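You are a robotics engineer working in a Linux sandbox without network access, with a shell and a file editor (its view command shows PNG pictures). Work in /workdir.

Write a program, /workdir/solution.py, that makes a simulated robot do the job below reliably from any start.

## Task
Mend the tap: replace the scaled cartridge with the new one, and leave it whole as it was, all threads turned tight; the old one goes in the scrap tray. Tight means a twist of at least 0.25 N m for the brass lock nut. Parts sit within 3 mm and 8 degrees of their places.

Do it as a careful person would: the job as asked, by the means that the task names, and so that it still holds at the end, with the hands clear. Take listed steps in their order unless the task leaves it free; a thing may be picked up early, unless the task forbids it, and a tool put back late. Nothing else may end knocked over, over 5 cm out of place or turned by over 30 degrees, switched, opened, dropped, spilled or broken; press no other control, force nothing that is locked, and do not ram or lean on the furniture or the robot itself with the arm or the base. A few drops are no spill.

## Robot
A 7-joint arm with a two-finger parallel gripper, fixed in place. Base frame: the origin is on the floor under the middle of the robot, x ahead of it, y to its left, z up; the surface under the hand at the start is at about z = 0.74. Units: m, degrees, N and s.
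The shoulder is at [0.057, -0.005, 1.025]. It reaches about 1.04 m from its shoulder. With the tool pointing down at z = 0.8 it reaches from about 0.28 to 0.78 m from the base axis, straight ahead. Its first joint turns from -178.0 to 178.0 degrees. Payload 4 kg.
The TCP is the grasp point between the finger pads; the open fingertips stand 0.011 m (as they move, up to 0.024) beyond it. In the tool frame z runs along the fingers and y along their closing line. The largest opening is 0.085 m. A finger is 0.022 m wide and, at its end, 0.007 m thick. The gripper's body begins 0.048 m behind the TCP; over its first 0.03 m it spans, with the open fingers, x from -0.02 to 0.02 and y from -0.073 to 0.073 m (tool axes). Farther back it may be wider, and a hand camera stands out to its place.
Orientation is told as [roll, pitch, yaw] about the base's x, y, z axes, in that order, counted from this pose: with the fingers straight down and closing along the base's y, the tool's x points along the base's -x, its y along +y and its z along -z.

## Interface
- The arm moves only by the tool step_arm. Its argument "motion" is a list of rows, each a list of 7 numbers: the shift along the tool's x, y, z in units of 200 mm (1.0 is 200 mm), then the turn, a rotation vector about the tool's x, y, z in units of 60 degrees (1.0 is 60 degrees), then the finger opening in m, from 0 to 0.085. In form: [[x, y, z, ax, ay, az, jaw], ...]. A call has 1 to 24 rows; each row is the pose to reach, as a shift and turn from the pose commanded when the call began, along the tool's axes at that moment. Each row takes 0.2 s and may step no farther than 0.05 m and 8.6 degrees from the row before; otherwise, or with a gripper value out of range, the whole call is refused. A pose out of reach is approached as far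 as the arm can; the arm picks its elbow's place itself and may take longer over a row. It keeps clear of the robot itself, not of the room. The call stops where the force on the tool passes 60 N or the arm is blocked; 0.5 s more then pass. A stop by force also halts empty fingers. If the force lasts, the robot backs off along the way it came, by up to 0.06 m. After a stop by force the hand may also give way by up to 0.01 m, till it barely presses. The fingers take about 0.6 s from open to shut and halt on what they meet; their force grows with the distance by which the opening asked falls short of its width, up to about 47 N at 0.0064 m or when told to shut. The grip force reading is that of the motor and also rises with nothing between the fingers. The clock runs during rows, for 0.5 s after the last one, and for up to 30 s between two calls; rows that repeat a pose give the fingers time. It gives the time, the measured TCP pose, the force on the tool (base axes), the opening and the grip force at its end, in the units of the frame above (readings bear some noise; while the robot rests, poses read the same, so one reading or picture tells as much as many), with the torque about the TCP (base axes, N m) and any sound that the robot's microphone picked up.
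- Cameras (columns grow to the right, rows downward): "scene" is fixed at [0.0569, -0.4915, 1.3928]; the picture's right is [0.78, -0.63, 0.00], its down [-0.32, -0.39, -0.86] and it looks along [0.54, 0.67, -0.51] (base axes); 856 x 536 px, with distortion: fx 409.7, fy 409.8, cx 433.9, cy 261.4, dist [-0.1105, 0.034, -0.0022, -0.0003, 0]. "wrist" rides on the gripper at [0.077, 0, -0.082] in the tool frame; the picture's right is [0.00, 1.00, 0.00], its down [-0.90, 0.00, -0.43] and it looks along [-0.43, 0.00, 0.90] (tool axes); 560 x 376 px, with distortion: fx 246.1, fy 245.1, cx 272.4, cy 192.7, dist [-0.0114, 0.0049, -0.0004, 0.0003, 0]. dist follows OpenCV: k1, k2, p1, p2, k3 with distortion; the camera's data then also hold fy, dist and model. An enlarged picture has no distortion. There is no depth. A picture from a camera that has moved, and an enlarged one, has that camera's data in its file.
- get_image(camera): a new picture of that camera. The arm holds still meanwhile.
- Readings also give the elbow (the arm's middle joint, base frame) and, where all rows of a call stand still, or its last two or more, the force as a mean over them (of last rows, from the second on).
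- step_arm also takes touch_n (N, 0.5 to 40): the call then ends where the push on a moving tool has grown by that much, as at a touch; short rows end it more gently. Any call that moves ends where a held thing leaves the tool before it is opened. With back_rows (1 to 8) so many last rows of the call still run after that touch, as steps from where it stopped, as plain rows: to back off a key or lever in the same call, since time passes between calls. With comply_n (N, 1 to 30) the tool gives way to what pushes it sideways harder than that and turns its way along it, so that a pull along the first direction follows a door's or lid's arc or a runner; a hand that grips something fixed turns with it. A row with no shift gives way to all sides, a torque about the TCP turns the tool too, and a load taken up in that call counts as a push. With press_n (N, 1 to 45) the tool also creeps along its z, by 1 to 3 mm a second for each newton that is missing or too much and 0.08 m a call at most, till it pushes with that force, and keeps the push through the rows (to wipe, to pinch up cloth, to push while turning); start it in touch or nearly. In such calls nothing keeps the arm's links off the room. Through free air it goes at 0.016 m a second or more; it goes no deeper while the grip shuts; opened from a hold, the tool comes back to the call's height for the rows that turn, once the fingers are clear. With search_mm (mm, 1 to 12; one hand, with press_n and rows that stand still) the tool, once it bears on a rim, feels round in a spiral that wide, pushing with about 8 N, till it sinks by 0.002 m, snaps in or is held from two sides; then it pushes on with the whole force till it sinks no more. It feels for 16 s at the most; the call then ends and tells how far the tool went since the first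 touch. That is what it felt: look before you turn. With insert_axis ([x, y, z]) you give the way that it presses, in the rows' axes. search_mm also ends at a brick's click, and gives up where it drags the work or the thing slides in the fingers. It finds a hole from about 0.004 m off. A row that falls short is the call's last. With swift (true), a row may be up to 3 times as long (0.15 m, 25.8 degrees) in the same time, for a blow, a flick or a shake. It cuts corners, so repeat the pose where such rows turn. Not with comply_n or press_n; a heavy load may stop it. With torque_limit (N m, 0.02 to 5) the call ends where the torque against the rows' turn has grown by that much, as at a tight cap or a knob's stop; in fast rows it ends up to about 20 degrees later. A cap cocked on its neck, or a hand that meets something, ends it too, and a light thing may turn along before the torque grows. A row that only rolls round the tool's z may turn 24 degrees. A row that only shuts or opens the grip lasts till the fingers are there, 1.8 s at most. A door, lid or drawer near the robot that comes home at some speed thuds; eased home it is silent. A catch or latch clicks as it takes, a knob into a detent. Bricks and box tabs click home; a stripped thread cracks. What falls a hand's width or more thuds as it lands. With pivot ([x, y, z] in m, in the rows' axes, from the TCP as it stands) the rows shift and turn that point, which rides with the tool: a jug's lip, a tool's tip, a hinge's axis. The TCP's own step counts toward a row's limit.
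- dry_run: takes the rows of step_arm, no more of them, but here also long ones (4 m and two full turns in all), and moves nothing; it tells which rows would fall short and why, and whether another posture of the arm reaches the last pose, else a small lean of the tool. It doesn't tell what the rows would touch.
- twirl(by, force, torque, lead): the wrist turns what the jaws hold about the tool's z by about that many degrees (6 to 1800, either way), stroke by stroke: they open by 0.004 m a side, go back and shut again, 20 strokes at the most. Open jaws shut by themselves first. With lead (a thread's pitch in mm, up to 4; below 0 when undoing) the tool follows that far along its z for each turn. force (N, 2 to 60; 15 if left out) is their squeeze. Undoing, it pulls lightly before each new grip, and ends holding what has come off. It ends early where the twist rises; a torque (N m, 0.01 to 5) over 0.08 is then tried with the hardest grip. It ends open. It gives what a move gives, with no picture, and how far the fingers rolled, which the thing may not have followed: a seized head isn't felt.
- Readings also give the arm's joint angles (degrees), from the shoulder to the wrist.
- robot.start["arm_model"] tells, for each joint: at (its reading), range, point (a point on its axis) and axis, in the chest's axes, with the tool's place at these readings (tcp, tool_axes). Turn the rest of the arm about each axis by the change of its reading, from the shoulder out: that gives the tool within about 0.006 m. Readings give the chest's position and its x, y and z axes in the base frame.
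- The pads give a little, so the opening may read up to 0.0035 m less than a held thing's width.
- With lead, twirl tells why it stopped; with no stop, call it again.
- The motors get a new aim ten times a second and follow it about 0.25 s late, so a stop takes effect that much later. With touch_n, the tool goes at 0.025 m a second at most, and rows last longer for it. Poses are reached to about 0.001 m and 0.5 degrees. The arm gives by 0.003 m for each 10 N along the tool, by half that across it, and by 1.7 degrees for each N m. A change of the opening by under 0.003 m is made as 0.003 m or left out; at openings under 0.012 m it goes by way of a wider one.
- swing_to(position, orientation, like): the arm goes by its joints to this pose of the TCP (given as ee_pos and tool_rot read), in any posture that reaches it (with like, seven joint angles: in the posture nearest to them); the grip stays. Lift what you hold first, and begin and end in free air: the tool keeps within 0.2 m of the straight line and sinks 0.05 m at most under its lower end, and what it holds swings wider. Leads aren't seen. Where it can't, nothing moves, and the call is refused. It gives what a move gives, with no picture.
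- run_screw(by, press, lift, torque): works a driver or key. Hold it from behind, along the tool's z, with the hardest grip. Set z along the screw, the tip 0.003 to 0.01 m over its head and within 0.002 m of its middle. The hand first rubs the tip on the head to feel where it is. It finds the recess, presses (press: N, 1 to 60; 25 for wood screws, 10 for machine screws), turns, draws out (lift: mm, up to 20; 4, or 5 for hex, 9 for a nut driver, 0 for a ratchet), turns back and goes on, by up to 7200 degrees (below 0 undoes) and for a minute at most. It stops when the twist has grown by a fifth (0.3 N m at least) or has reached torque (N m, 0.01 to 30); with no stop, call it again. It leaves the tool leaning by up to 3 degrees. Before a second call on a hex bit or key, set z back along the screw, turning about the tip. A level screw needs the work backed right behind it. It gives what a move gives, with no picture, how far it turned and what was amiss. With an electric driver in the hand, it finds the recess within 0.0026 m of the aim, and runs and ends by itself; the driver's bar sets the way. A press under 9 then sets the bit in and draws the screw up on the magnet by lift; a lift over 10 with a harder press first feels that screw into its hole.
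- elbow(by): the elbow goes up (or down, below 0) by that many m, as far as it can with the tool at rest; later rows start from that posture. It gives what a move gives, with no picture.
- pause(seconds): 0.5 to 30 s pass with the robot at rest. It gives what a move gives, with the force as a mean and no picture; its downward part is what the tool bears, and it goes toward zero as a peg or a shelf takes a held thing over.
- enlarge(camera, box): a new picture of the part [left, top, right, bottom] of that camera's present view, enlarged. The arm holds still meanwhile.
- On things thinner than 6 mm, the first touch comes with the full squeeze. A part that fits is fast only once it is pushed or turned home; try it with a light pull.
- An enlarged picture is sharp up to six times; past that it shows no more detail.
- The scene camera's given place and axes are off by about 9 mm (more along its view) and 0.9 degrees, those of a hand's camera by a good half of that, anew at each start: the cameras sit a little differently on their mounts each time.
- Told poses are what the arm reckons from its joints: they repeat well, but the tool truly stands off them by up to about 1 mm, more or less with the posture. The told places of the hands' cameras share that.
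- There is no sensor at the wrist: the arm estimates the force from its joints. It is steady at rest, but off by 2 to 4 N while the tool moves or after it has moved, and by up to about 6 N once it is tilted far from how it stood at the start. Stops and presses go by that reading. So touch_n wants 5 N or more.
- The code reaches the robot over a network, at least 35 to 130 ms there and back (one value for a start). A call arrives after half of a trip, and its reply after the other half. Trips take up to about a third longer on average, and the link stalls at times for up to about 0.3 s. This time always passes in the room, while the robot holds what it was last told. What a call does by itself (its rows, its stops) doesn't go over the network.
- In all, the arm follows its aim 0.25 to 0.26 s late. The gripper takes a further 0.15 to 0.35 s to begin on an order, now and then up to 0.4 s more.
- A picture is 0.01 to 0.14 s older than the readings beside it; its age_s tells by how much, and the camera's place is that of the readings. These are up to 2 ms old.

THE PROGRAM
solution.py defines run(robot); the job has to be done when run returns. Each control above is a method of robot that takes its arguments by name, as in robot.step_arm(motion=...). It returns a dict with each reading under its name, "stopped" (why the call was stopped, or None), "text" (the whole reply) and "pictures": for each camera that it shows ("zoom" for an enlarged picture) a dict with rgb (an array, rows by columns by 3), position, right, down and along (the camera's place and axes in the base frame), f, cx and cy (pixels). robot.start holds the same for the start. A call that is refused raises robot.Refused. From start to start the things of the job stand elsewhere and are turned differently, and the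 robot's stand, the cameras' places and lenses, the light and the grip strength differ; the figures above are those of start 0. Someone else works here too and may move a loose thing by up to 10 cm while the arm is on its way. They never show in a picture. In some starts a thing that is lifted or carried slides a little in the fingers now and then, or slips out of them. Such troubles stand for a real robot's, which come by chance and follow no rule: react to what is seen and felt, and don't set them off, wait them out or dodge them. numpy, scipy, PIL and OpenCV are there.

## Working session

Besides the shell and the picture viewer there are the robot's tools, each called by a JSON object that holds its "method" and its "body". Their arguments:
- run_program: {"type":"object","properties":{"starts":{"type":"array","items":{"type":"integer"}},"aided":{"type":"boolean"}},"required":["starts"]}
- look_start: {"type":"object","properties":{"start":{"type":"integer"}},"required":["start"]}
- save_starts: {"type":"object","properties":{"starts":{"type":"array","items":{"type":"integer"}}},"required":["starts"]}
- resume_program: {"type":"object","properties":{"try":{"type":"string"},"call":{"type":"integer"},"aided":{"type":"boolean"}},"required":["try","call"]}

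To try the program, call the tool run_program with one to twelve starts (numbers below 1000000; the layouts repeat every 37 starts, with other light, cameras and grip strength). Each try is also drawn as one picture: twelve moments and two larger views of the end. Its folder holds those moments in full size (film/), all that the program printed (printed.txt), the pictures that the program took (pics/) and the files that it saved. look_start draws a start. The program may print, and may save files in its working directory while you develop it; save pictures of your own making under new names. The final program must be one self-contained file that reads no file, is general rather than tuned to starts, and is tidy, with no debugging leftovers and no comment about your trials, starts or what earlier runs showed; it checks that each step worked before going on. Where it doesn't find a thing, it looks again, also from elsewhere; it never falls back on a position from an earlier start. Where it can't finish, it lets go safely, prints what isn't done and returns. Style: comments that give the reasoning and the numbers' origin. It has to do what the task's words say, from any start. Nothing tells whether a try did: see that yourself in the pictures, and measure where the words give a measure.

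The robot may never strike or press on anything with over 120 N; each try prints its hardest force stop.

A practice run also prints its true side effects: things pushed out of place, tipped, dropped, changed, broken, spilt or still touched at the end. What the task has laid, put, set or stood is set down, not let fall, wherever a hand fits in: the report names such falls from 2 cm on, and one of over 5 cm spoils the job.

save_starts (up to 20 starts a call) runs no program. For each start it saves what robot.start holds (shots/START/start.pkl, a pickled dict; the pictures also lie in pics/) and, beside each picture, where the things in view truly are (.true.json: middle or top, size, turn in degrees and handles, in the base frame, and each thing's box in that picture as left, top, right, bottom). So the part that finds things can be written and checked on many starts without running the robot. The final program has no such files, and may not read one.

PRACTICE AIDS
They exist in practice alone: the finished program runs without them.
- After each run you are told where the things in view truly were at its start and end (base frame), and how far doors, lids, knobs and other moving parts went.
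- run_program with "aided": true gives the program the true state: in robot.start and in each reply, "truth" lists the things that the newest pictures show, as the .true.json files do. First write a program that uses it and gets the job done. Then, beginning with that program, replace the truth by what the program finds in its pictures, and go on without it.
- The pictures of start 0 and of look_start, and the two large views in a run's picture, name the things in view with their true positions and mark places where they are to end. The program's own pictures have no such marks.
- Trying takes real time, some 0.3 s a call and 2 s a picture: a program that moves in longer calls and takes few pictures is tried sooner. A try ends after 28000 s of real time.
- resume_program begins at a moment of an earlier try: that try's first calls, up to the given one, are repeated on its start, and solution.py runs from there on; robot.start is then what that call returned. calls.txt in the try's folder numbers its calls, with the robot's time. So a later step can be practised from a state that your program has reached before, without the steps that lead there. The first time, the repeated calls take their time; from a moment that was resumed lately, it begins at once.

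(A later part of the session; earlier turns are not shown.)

```bash
cd /workdir; sed -n 351,700p src/i_job.py
```

```text
    """The steps of the repair. Each one starts from whatever state an earlier attempt has left."""

    def strain(self, sign, limit, done):
        """Pulls (1) or pushes (-1) ever harder, up to a limit in N, till done() says so. The arm is a spring of
        2 N/mm or less upward, and stiffer across, where it is eased by 0.12 mm for each N that it feels."""
        arm = self.arm
        for _ in range(10):
            force = arm.force()
            missing = limit + sign * force[2]
            if missing < 2:
                return False
            arm.to(arm.pos + np.r_[force[:2] * 0.12 * MM, sign * np.clip(missing / 2.2, 2, 11) * MM], step=0.004).wait(2)
            if self.go("blocked") or done():
                return done()
        return False

    def pull_off(self):
        """If the shoulder gives out, the elbow goes down and aside: the joint then bears a fifth less of the load."""
        arm, low = self.arm, self.arm.here()[2]
        if self.strain(1, 45, lambda: arm.here()[2] > low + 0.008):
            return True
        arm.elbow(-0.14)
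        try:
            return self.strain(1, 45, lambda: arm.here()[2] > low + 0.008)
        finally:
            arm.elbow(0.14)

    def grip_on_tap(self, name, twist):
        """Grips a part on the tap. The fingers draw the hand to the tap's axis, which corrects its place along their line."""
        arm, handle, seat = self.arm, PARTS[name].handles[0], self.seat(name)
        yaw = heading(seat[:, 0]) if name == "lever" else arm.bearing(seat[:3, 3]) + twist
        tool = grasp(handle, seat, yaw, 0)
        # Far out the shoulder has little to spare: at 0.69 m it pulls with 14 N, where a push fit may need 26. Leaning
        # the hand toward the base takes weight off it; 4 degrees for each cm beyond 0.56 m keep the pull near that.
        lean = min(48.0, 400 * (np.linalg.norm(seat[:2, 3] - arm.shoulder[:2]) - 0.56))
        if name in ("lever", "shroud") and lean > 0:
            tool = grasp(handle, seat, yaw if name == "lever" else arm.bearing(seat[:3, 3]) + 180, lean)
        self.travel(self.above(tool, seat[2, 3] + PARTS[name].shape.corners[:, 2].max() + 0.016), handle.span + self.SPARE)
        self.tried.append((name, PARTS[name].shape.middle(self.places.pop(name))))
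        self.reach_down(tool)
        self.grip(name, handle, seat)
        self.centre()

    def centre(self):
        line = np.r_[unit(self.arm.angles[0] + 90), 0]
        shift = 0.7 * line * (line @ (self.arm.here() - self.tap[:3, 3]))
        self.move_tap(shifted(self.tap, shift))
        self.arm.to(self.over_tap(self.arm.pos[2]))

    def over_tap(self, z):
        """The TCP's place at this z that has the held part on the tap's axis."""
        offset = self.arm.pose()[:3, :3] @ moved(self.in_hand, self.handle_point())
        return np.r_[self.tap[:2, 3] - offset[:2], z]

    def regrip_nut(self, twist, turned):
        """Lets go of the nut, turns back to this twist and grips again; 'turned' is how far it is from tight."""
        arm = self.arm
        pose = shifted(self.seat("nut"), np.clip(turned, 0, THREAD) / 360 * PITCH * UP)
        arm.to(np.r_[self.tap[:2, 3], arm.here()[2]])
        self.release(self.seat("nut"))
        arm.to(grasp(self.handle, pose, arm.bearing(arm.pos) + twist, 0), turn=22.0).wait(1)
        self.go()
        self.grip("nut", self.handle, pose)
        self.centre()

    def unscrew(self):
        """Strokes of 290 degrees under a pull of about 7 N, till the nut follows the pull."""
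        arm = self.arm
        for stroke in range(1, 7):
            low = arm.here()[2]
            arm.to(np.r_[self.tap[:2, 3], low + 0.004]).to(yaw=arm.bearing(arm.pos) + 325, turn=22.0)
            self.go()
            if arm.here()[2] > low + 0.003:
                arm.to(np.r_[self.tap[:2, 3], low + 0.009], step=0.003).wait(1)
                self.go()
                if arm.here()[2] > low + 0.007:
                    return True
            self.regrip_nut(35, 290 * stroke)
        return False

    def screw(self):
        """Strokes under a light push till the twist rises. Tells whether that came at the thread's end and stayed."""
        arm, turned = self.arm, 0.0
        while turned < THREAD + 450:
            start = arm.angles[0]
            end = arm.bearing(arm.pos) + 35
            arm.to(np.r_[self.tap[:2, 3], arm.here()[2] - 0.003])
            self.go()
            # Fast rows overshoot a stop, so the last of the thread is taken slowly.
            arm.to(yaw=np.clip(start - (THREAD - 70 - turned), end, start), turn=22.0).to(yaw=end, turn=5.0)
            stopped = self.go(torque_limit=TIGHT)
            turned += start - arm.angles[0]
            if stopped:
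                # A true stop comes again at once; the reading's noise does not.
                start = arm.angles[0]
                arm.to(yaw=start - 12, turn=1.5).wait(1)
                if self.go(torque_limit=TIGHT):
                    return turned > THREAD - 120
                turned += 12
            self.regrip_nut(325, THREAD - turned)
        return False

    def lift_off(self, name):
        """Frees a part from the tap and lifts it clear."""
        arm = self.arm
        self.grip_on_tap(name, 35 if name == "nut" else 90)
        if not (self.unscrew() if name == "nut" else self.pull_off()):
            arm.to(self.over_tap(arm.here()[2]))
            self.release(self.seat(name))
            raise Setback(f"the {name} doesn't come off")
        self.lift_clear()

    def lift_clear(self):
        arm, part = self.arm, PARTS[self.held]
        foot = (tool_frame(arm.reading) @ self.in_hand)[2, 3]
        arm.to(self.over_tap(arm.here()[2] + max(0.0, BENCH + part.entry + 0.008 - foot)), step=0.01).wait(1)
        self.go()
        self.regard()

    def locate(self, name):
        """Gives a picture of the part, or None if it is on its seat."""
        if self.arm.wound():
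            self.view_from(self.stations[2])
        return None if self.on_tap(name) else self.find(name)

    def take(self, name, view):
        if view:
            self.pick(name, view)
        else:
            self.lift_off(name)

    def take_off(self, name):
        view = self.locate(name)
        if perched(name, self.places[name]):
            self.take(name, view)
            self.park()
        self.stand_up()

    def stand_up(self):
        """A round part that lies on its side may roll away, so none is left lying."""
        for name in ("shroud", "nut", NEW):
            for _ in range(6):
                if name in self.places and tilt_of(self.places[name]) < 30:
                    break
                view = self.find(name)
                if tilt_of(self.places[name]) > 30:
                    self.pick(name, view)
                    self.park()

    def scrap(self):
        """Puts the old cartridge into the tray, and looks that it is in."""
        view = self.locate(OLD)
        if view and self.scrapped():
            return
        self.take(OLD, view)
        if not self.see_tray():
            raise Setback("the scrap tray is nowhere to be seen")
        spots = [moved(self.tray, (x, y, 0))[:2] for x, y in ((0, 0), (0.03, 0), (-0.03, 0), (0, 0.015), (0, -0.015))]
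        flat = min((wrap(rest - self.lean()) for rest in (0, 90, -90)), key=abs)
        twists = sorted(range(60, 301, 30), key=lambda t: abs(t - 180))
        # For a far tray the hand leans; up to 30 degrees the cartridge drops back onto its foot.
        tool, _ = next(self.placings(spots, [(flat + more, 0) for more in (0, 8, 16, 24, 32)], twists), (None, None))
        if tool is None:
            raise Setback("the hand can't reach into the tray")
        self.set_down(tool)
        if not (self.find(OLD) and self.scrapped()):
            raise Setback("the old cartridge isn't in the tray")

    def see_tray(self):
        if self.tray is not None:
            near = self.tray[:2, 3] - 0.03 * unit(self.arm.bearing(self.tray[:3, 3]))
            if self.hover(near, (0.27, 0.31, 0.35)) and self.spot_tray([self.look()]):
                return True
        return any(self.spot_tray([self.view_from(station)]) for station in self.stations)

    def scrapped(self):
        """Checked against a new picture, since someone may have moved the tray."""
        self.spot_tray([self.look()])
        return self.in_tray()

    def lower_onto_tap(self, name, tool):
        """Lowers the part by touch. On a rim it feels round for the hole, and then turns a little for key or square."""
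        arm = self.arm

        def high():
            # The nut stays on top of its thread, and the push fits stop up to 4 mm above their seats.
            return arm.here()[2] - tool[2, 3] > (0.0075 if name == "nut" else 0.0055)

        arm.to(shifted(tool, -0.004 * UP), step=0.005)
        self.go(touch_n=7)
        if high():
            arm.wait(3)
            self.go("", press_n=10, search_mm=3)
            arm.sync()
        if high() and name in (NEW, "lever"):
            yaw = arm.angles[0]
            for turn in (6, -6):
                if high():
                    arm.to(arm.here() - 0.005 * UP).to(yaw=yaw + turn, turn=2.0).to(yaw=yaw, turn=3.0)
                    arm.to(np.r_[arm.pos[:2], tool[2, 3] - 0.003], step=0.005)
                    self.go(touch_n=7)
        if high():
            self.lift_clear()
            raise Setback(f"the {name} doesn't go on")

    def press_home(self, name):
        """Smooth pads slide at 25 N, so the fingertips press from above. Tells whether the part is home."""
        arm = self.arm
        # Shut fingers meet the hub or the stem; 30 mm apart they meet the shroud beside its hole.
        opening, top, limit = {"lever": (0.0, 0.026, 50), "shroud": (0.03, 0.0324, 50), NEW: (0.0, 0.0705, 15)}[name]
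        tool = frame(moved(self.seat(name), (top + reach_of_tips(opening)) * UP), arm.angles[0])
        arm.to(shifted(tool, 0.014 * UP), step=0.015).wait(1)
        self.go()
        arm.to(jaw=opening).wait(1)
        self.go()
        arm.to(shifted(tool, -0.009 * UP), step=0.004)
        touched = self.go(touch_n=6)
        snapped = "snap" in arm.heard or (touched and self.strain(-1, limit, lambda: "snap" in arm.heard))
        arm.to(np.r_[self.tap[:2, 3], arm.here()[2] - 0.002], step=0.01).wait(1)
        self.go()
        excess = arm.here()[2] - tool[2, 3]
        self.note(None, (name, 'press', snapped, excess), None)
        arm.to(shifted(tool, 0.02 * UP), step=0.015)
        self.go()
        return touched and abs(excess) < 0.0028 and (snapped or name == NEW or self.holds_fast(name))

    def holds_fast(self, name):
        """A light pull of about 6 N, which a part that is only stuck on follows."""
        arm = self.arm
        self.grip_on_tap(name, 180)
        low = arm.here()[2]
        loose = self.strain(1, 7, lambda: arm.here()[2] > low + 0.0015)
        arm.to(self.over_tap(low), step=0.004)
        self.release(self.seat(name))
        return not loose

    def bring(self, name):
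        """Brings a part over the tap, square in the fingers, and gives the tool's pose that will seat it."""
        part = PARTS[name]
        for _ in range(7):
            view = self.locate(name)
            self.take(name, view)
            tool = self.at_seat(name, self.handle, self.in_hand) if view else None
            if tool is not None:
                self.travel(self.raised(tool, tool[2, 3] + part.entry - part.seat + 0.013))
                self.regard()
                tool = self.at_seat(name, self.handle, self.in_hand)
            if tool is not None:
                return tool
            self.park()
        raise Setback(f"the {name} can't be brought square into the fingers")

    def put_on(self, name):
        arm, part, tool = self.arm, PARTS[name], self.bring(name)
        # Nut and shroud pass the stem with 8 mm to spare, so they need to feel only from the neck down.
        arm.to(shifted(tool, (0.034 if name in ROUND else part.entry - part.seat + 0.004) * UP), step=0.01).wait(2)
        self.go()
        self.lower_onto_tap(name, tool)
        done = self.screw() if name == "nut" else "snap" in arm.heard
        self.release(self.seat(name))
        if name != "nut":
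            done = self.press_home(name) or done
        self.rise(0.03)
        if not done:
            raise Setback(f"the {name} isn't home")

    def inspect(self):
        """Clears the hand away and checks from above that the lever sits as it did."""
        self.travel(self.stations[-1], 0.085)
        view = self.zoom(moved(self.seat("lever"), (0.035, 0, 0.02)), 0.15)
        pose = refine([view], LEVER, self.seat("lever"), LEVEL)
        off = np.linalg.inv(self.seat("lever")) @ pose
        self.note(view, match([view], LEVER, pose), off)
        if match([view], LEVER, pose)[0] < 0.25 or np.linalg.norm(off[:3, 3]) > 0.003 or abs(heading(off[:, 0])) > 6:
            raise Setback("the lever doesn't sit as it did")

    def recover(self):
        """Brings the hand back to free air, empty, and looks whether the loose parts are still where they were."""
        arm = self.arm
        arm.queue = []
        arm.sync()
        if self.held and np.linalg.norm((tool_frame(arm.reading) @ self.in_hand - self.seat(self.held))[:3, 3]) < 0.008:
            self.release(self.seat(self.held))
        arm.to(self.raised(arm.pose(), arm.pos[2] + (0.03 if self.held else 0.05)), step=0.01)
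        if self.go("", touch_n=20):
            # Under an overhang, the way out is along the fingers.
            arm.to(moved(arm.pose(), 0.05 * UP) - 0.003 * UP, step=0.01)
            if self.go("", touch_n=20) and self.held:
                self.abandon()
                self.rise(0.05)
        if self.held:
            self.regard()
            self.park()
        # A lost part is told from the others by their places, so it comes last.
        for name in sorted(self.loose(), key=lambda name: name not in self.places) if self.inland else []:
            self.locate(name)

    def let_go(self):
        """The last resort: lowers the held part onto whatever is under it."""
        self.arm.to(at(self.arm.pos, 0.02), step=0.005)
        self.go(touch_n=6)
        self.release(tool_frame(self.arm.reading) @ self.in_hand)
        self.rise(0.08)

    def succeeds(self, step, *names):
        try:
            step(*names)
        except (Setback, self.robot.Refused) as setback:
            print(f"Setback: {setback}.")
            return False
        return True

    def attempt(self, step, *names):
        for _ in range(12):
            if self.succeeds(step, *names):
                return True
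            if not any(self.succeeds(self.recover) for _ in range(3)) and self.held:
                self.succeeds(self.let_go)
        return False

    def note(self, view, score, change):
        pass

    def mend(self):
        steps = [("find the tap", self.survey)]
        steps += [(f"take the {name} off", self.take_off, name) for name in ("lever", "shroud", "nut")]
        steps += [("put the old cartridge in the tray", self.scrap)]
        steps += [(f"put the {name} on", self.put_on, name) for name in (NEW, "nut", "shroud", "lever")]
        steps += [("check the tap", self.inspect)]
        for index, (_, *step) in enumerate(steps):
            if not self.attempt(*step):
                print("Not done: " + "; ".join(left[0] for left in steps[index:]) + ".")
                return
        print("The tap is mended, and the old cartridge is in the tray.")
```

{"method": "run_program", "body": {"starts": [176,177,178,179,180,181,182,183,184,185,186,187], "aided": false}}

```text
start 176: the program ran to its end; ended at 358 s after 176 calls; force stops 0; side effects: none; picture: runs/045_start176/film.png
truly, at the start (base frame, m): new cartridge middle [0.503, -0.059, 0.775], turned 149.0 degrees; chrome dome shroud middle [0.65, -0.05, 0.861], turned -90.0 degrees; chrome mixer lever middle [0.613, -0.05, 0.897], turned -90.0 degrees; scrap tray top [0.623, 0.148, 0.744], turned -52.0 degrees
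truly, at the end (base frame, m): chrome dome shroud middle [0.65, -0.05, 0.861], turned -91.0 degrees; chrome mixer lever middle [0.613, -0.05, 0.897], turned -90.0 degrees; scaled cartridge middle [0.627, 0.148, 0.779], turned 20.0 degrees; scrap tray top [0.623, 0.148, 0.744], turned -52.0 degrees; scrap tray middle [0.623, 0.148, 0.755], turned -52.0 degrees; mixer tap leaflet middle [0.891, -0.315, 0.873], turned -74.0 degrees
The tap is mended, and the old cartridge is in the tray.

start 177: the program ran to its end; ended at 346 s after 175 calls; force stops 0; side effects: none; picture: runs/045_start177/film.png
truly, at the start (base frame, m): new cartridge middle [0.554, -0.293, 0.775], turned -107.0 degrees; chrome dome shroud middle [0.65, -0.05, 0.861], turned -90.0 degrees; chrome mixer lever middle [0.613, -0.05, 0.897], turned -90.0 degrees; scrap tray top [0.609, 0.149, 0.744], turned -116.0 degrees
truly, at the end (base frame, m): chrome dome shroud middle [0.65, -0.05, 0.861], turned -93.0 degrees; chrome mixer lever middle [0.613, -0.05, 0.897], turned -90.0 degrees; scaled cartridge middle [0.612, 0.15, 0.779], turned 20.0 degrees; scrap tray top [0.609, 0.149, 0.744], turned -116.0 degrees; scrap tray middle [0.609, 0.149, 0.755], turned -116.0 degrees; mixer tap leaflet middle [0.888, -0.234, 0.873], turned -104.0 degrees
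The tap is mended, and the old cartridge is in the tray.

start 178: the program ran to its end; ended at 352 s after 177 calls; force stops 0; side effects: none; picture: runs/045_start178/film.png
truly, at the start (base frame, m): new cartridge middle [0.486, -0.175, 0.775], turned 177.0 degrees; chrome dome shroud middle [0.6, 0.1, 0.861], turned -90.0 degrees; chrome mixer lever middle [0.563, 0.1, 0.897], turned -90.0 degrees; scrap tray top [0.486, 0.223, 0.744], turned -115.0 degrees
truly, at the end (base frame, m): chrome dome shroud middle [0.6, 0.1, 0.861], turned -89.0 degrees; chrome mixer lever middle [0.563, 0.101, 0.897], turned -91.0 degrees; scaled cartridge middle [0.487, 0.225, 0.779], turned 17.0 degrees; scrap tray top [0.486, 0.223, 0.744], turned -115.0 degrees; scrap tray middle [0.486, 0.223, 0.755], turned -115.0 degrees
The tap is mended, and the old cartridge is in the tray.

start 179: the program ran to its end; ended at 334 s after 174 calls; force stops 0; side effects: none; picture: runs/045_start179/film.png
truly, at the start (base frame, m): new cartridge middle [0.643, -0.25, 0.775], turned -153.0 degrees; chrome dome shroud middle [0.6, -0.05, 0.861], turned -90.0 degrees; chrome mixer lever middle [0.563, -0.05, 0.897], turned -90.0 degrees; scrap tray top [0.691, 0.153, 0.744], turned -124.0 degrees
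truly, at the end (base frame, m): chrome dome shroud middle [0.6, -0.05, 0.861], turned -90.0 degrees; chrome mixer lever middle [0.563, -0.05, 0.897], turned -90.0 degrees; scaled cartridge middle [0.694, 0.155, 0.779], turned 24.0 degrees; scrap tray top [0.691, 0.153, 0.744], turned -124.0 degrees; scrap tray middle [0.691, 0.153, 0.755], turned -124.0 degrees; mixer tap leaflet middle [0.866, -0.176, 0.873], turned -86.0 degrees
The tap is mended, and the old cartridge is in the tray.

start 180: the program ran to its end; ended at 360 s after 182 calls; force stops 0; side effects: none; picture: runs/045_start180/film.png
truly, at the start (base frame, m): new cartridge middle [0.511, -0.127, 0.775], turned 180.0 degrees; chrome dome shroud middle [0.7, 0.0, 0.861], turned -90.0 degrees; chrome mixer lever middle [0.663, 0.0, 0.897], turned -90.0 degrees; scrap tray top [0.624, 0.176, 0.744], turned -78.0 degrees; scrap tray middle [0.624, 0.176, 0.755], turned -78.0 degrees
truly, at the end (base frame, m): chrome dome shroud middle [0.7, 0.0, 0.861], turned -88.0 degrees; chrome mixer lever middle [0.663, 0.0, 0.897], turned -90.0 degrees; scaled cartridge middle [0.627, 0.178, 0.779], turned 18.0 degrees; scrap tray top [0.625, 0.176, 0.744], turned -78.0 degrees; scrap tray middle [0.625, 0.176, 0.755], turned -78.0 degrees
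The tap is mended, and the old cartridge is in the tray.

start 181: the program ran to its end; ended at 347 s after 174 calls; force stops 0; side effects: none; picture: runs/045_start181/film.png
truly, at the start (base frame, m): new cartridge middle [0.577, 0.032, 0.775], turned 36.0 degrees; chrome dome shroud middle [0.65, 0.15, 0.861], turned -90.0 degrees; chrome mixer lever middle [0.613, 0.15, 0.897], turned -90.0 degrees; scrap tray top [0.605, 0.327, 0.744], turned -116.0 degrees
truly, at the end (base frame, m): chrome dome shroud middle [0.65, 0.15, 0.861], turned -91.0 degrees; chrome mixer lever middle [0.613, 0.15, 0.897], turned -89.0 degrees; scaled cartridge middle [0.607, 0.329, 0.779], turned 17.0 degrees; scrap tray top [0.605, 0.327, 0.744], turned -116.0 degrees; scrap tray middle [0.605, 0.327, 0.755], turned -116.0 degrees
The tap is mended, and the old cartridge is in the tray.

start 182: the program ran to its end; ended at 338 s after 175 calls; force stops 0; side effects: none; picture: runs/045_start182/film.png
truly, at the start (base frame, m): new cartridge middle [0.562, -0.14, 0.775], turned -113.0 degrees; chrome dome shroud middle [0.65, 0.0, 0.861], turned -90.0 degrees; chrome mixer lever middle [0.613, 0.0, 0.897], turned -90.0 degrees; scrap tray top [0.619, 0.214, 0.744], turned -96.0 degrees
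truly, at the end (base frame, m): chrome dome shroud middle [0.65, 0.0, 0.861], turned -90.0 degrees; chrome mixer lever middle [0.613, -0.001, 0.897], turned -88.0 degrees; scaled cartridge middle [0.623, 0.216, 0.779], turned 22.0 degrees; scrap tray top [0.619, 0.214, 0.744], turned -96.0 degrees; scrap tray middle [0.619, 0.214, 0.755], turned -96.0 degrees
The tap is mended, and the old cartridge is in the tray.

start 183: the program ran to its end; ended at 347 s after 177 calls; force stops 0; side effects: none; picture: runs/045_start183/film.png
truly, at the start (base frame, m): new cartridge middle [0.729, -0.114, 0.775], turned -177.0 degrees; chrome dome shroud middle [0.65, 0.0, 0.861], turned -90.0 degrees; chrome mixer lever middle [0.613, 0.0, 0.897], turned -90.0 degrees; scrap tray top [0.725, 0.208, 0.744], turned -125.0 degrees
truly, at the end (base frame, m): chrome dome shroud middle [0.65, 0.0, 0.861], turned -90.0 degrees; chrome mixer lever middle [0.613, 0.0, 0.897], turned -90.0 degrees; scaled cartridge middle [0.728, 0.21, 0.779], turned 20.0 degrees; scrap tray top [0.725, 0.208, 0.744], turned -125.0 degrees; scrap tray middle [0.725, 0.208, 0.755], turned -125.0 degrees; mixer tap leaflet middle [0.917, -0.117, 0.873], turned -88.0 degrees
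The tap is mended, and the old cartridge is in the tray.

start 184: the program ran to its end; ended at 360 s after 174 calls; force stops 0; side effects: none; picture: runs/045_start184/film.png
truly, at the start (base frame, m): new cartridge middle [0.452, -0.118, 0.775], turned 150.0 degrees; chrome dome shroud middle [0.6, -0.05, 0.861], turned -90.0 degrees; chrome mixer lever middle [0.563, -0.05, 0.897], turned -90.0 degrees; scrap tray top [0.624, 0.193, 0.744], turned -91.0 degrees
truly, at the end (base frame, m): chrome dome shroud middle [0.6, -0.05, 0.861], turned -90.0 degrees; chrome mixer lever middle [0.563, -0.051, 0.897], turned -89.0 degrees; scaled cartridge middle [0.625, 0.194, 0.779], turned 24.0 degrees; scrap tray top [0.624, 0.193, 0.744], turned -91.0 degrees; scrap tray middle [0.624, 0.193, 0.755], turned -91.0 degrees
The tap is mended, and the old cartridge is in the tray.

start 185: the program ran to its end; ended at 347 s after 176 calls; force stops 0; side effects: none; picture: runs/045_start185/film.png
truly, at the start (base frame, m): new cartridge middle [0.712, -0.084, 0.775], turned 90.0 degrees; chrome dome shroud middle [0.65, 0.05, 0.861], turned -90.0 degrees; chrome mixer lever middle [0.613, 0.05, 0.897], turned -90.0 degrees; scrap tray top [0.655, 0.227, 0.744], turned -104.0 degrees
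truly, at the end (base frame, m): chrome dome shroud middle [0.65, 0.05, 0.861], turned -90.0 degrees; chrome mixer lever middle [0.613, 0.05, 0.897], turned -90.0 degrees; scaled cartridge middle [0.656, 0.228, 0.779], turned 16.0 degrees; scrap tray top [0.655, 0.227, 0.744], turned -104.0 degrees; scrap tray middle [0.655, 0.227, 0.755], turned -104.0 degrees
The tap is mended, and the old cartridge is in the tray.

start 186: the program ran to its end; ended at 339 s after 176 calls; force stops 0; side effects: none; picture: runs/045_start186/film.png
truly, at the start (base frame, m): new cartridge middle [0.646, -0.176, 0.775], turned 179.0 degrees; chrome dome shroud middle [0.65, 0.1, 0.861], turned -90.0 degrees; chrome mixer lever middle [0.613, 0.1, 0.897], turned -90.0 degrees; scrap tray top [0.626, 0.277, 0.744], turned -66.0 degrees
truly, at the end (base frame, m): chrome dome shroud middle [0.65, 0.1, 0.861], turned -89.0 degrees; chrome mixer lever middle [0.613, 0.1, 0.897], turned -91.0 degrees; scaled cartridge middle [0.626, 0.276, 0.779], turned 16.0 degrees; scrap tray top [0.626, 0.277, 0.744], turned -66.0 degrees; scrap tray middle [0.626, 0.277, 0.755], turned -66.0 degrees; mixer tap leaflet middle [0.876, -0.039, 0.873], turned -95.0 degrees
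The tap is mended, and the old cartridge is in the tray.

start 187: the program ran to its end; ended at 406 s after 197 calls; force stops 0; side effects: none; picture: runs/045_start187/film.png
truly, at the start (base frame, m): new cartridge middle [0.498, -0.056, 0.775], turned -70.0 degrees; chrome dome shroud middle [0.6, 0.05, 0.861], turned -90.0 degrees; chrome mixer lever middle [0.563, 0.05, 0.897], turned -90.0 degrees; scrap tray top [0.565, 0.27, 0.744], turned -89.0 degrees
truly, at the end (base frame, m): chrome dome shroud middle [0.6, 0.05, 0.861], turned -86.0 degrees; chrome mixer lever middle [0.563, 0.05, 0.897], turned -89.0 degrees; scaled cartridge middle [0.566, 0.272, 0.779], turned 23.0 degrees; scrap tray top [0.565, 0.27, 0.744], turned -89.0 degrees; scrap tray middle [0.565, 0.27, 0.755], turned -89.0 degrees; mixer tap leaflet middle [0.827, -0.226, 0.873], turned -104.0 degrees
Setback: the lever slipped out of the fingers.
The tap is mended, and the old cartridge is in the tray.
```

View /workdir/runs/045_start187/film.png

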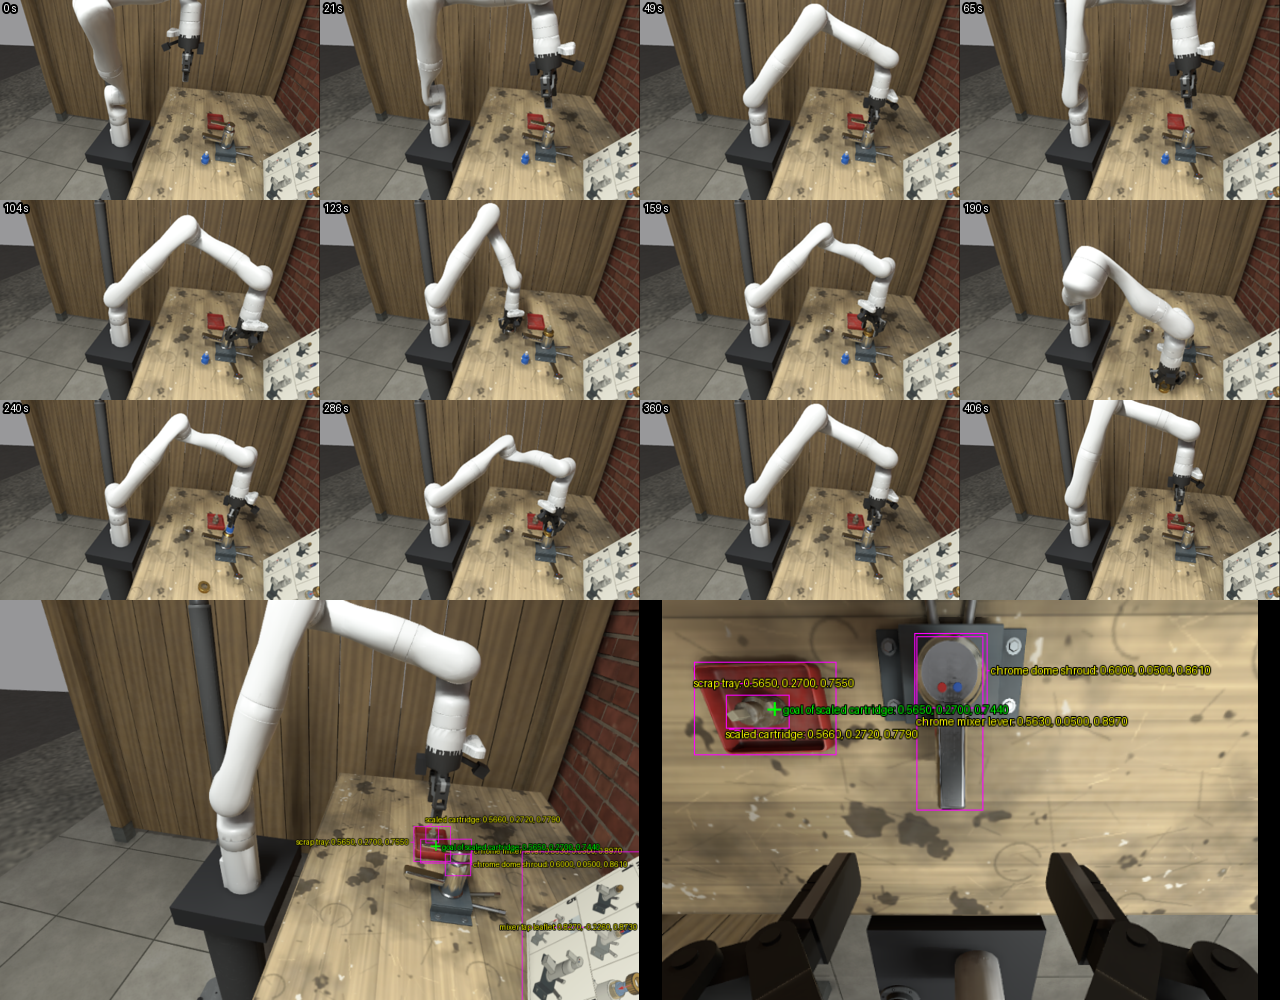

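```bash
cd /workdir; cp solution.py dev/fallback_045.py; ls runs/045_start187 runs/045_start187/film; head -c 1500 runs/045_start187/calls.txt; echo; grep -n -i "torque" runs/045_start176/calls.txt | cut -c1-260
```

```text
runs/045_start187:
calls.txt
film
film.png
pics
printed.txt
solution.py

runs/045_start187/film:
00_0s.png
01_21s.png
02_49s.png
03_65s.png
04_104s.png
05_123s.png
06_159s.png
07_190s.png
08_240s.png
09_286s.png
10_360s.png
11_406s.png
1 7.0 s step_arm
2 8.0 s step_arm
3 15.4 s swing_to
4 15.5 s get_image
5 18.7 s step_arm
6 18.8 s get_image
7 20.9 s step_arm
8 21.0 s get_image
9 22.8 s step_arm
10 26.9 s swing_to
11 27.0 s get_image
12 28.9 s step_arm
13 29.0 s get_image
14 31.1 s step_arm
15 31.1 s get_image
16 33.9 s step_arm
17 34.0 s get_image
18 38.3 s enlarge
19 42.5 s step_arm
20 45.0 s step_arm
21 46.9 s step_arm
22 48.9 s step_arm
23 50.0 s step_arm
24 50.1 s enlarge
25 54.0 s step_arm
26 55.0 s step_arm
27 57.6 s step_arm
28 59.7 s step_arm
29 59.8 s enlarge
30 62.8 s step_arm
31 62.9 s get_image
32 65.0 s step_arm
33 65.1 s get_image
34 67.0 s step_arm
35 67.0 s get_image
36 68.9 s step_arm
37 69.0 s get_image
38 71.1 s step_arm
39 71.2 s get_image
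40 73.9 s step_arm
41 74.0 s get_image
42 78.8 s step_arm
43 78.9 s enlarge
44 83.2 s step_arm
45 83.3 s enlarge
46 89.2 s enlarge
47 103.5 s step_arm
48 103.6 s enlarge
49 106.9 s step_arm
50 109.5 s step_arm
51 111.4 s step_arm
52 113.2 s step_arm
53 114.8 s step_arm
54 116.4 s step_arm
55 116.5 s enlarge
56 120.9 s step_arm
57 123.3 s step_arm
58 124.7 s step_arm
59 125.9 s step_arm
60 130.0 s step_arm
61 132.0 s step_arm
62 133.9 s step_arm
63 139.2 s step_arm
64 140.8 s step_arm
65 145.7 s step_arm
66 147.6 s step_arm
67 152.7 s step_arm
68 154.3 s step_arm
69 159.3 s step_arm
70 161.2 s step_arm
71 166.3 s step_arm
72 167.9 s step_arm
73 172.8 s step_arm
74 174.9 s step_arm
75 180.1 s step_arm
76 181.3 s step_arm
77 183.1 s step_arm
78 183.2 s e
```

```bash
cd /workdir; python3 - <<'E'
from PIL import Image, ImageDraw
W=Image.new('RGB',(4*480,3*300))
W2=Image.new('RGB',(4*480,3*300))
for k,s in enumerate(range(176,188)):
    im=Image.open(f'runs/045_start{s}/film.png').convert('RGB')
    a=im.crop((640,600,1280,1000)).resize((480,300)); ImageDraw.Draw(a).text((20,5),str(s),fill='white'); W.paste(a,(k%4*480,k//4*300))
    import glob
    b=Image.open(sorted(glob.glob(f'runs/045_start{s}/film/*'))[-1]).convert('RGB').resize((480,300)); ImageDraw.Draw(b).text((20,5),str(s),fill='white'); W2.paste(b,(k%4*480,k//4*300))
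W.save('pics/end045_w.png'); W2.save('pics/end045_s.png')
E
```

```text
(no output)
```

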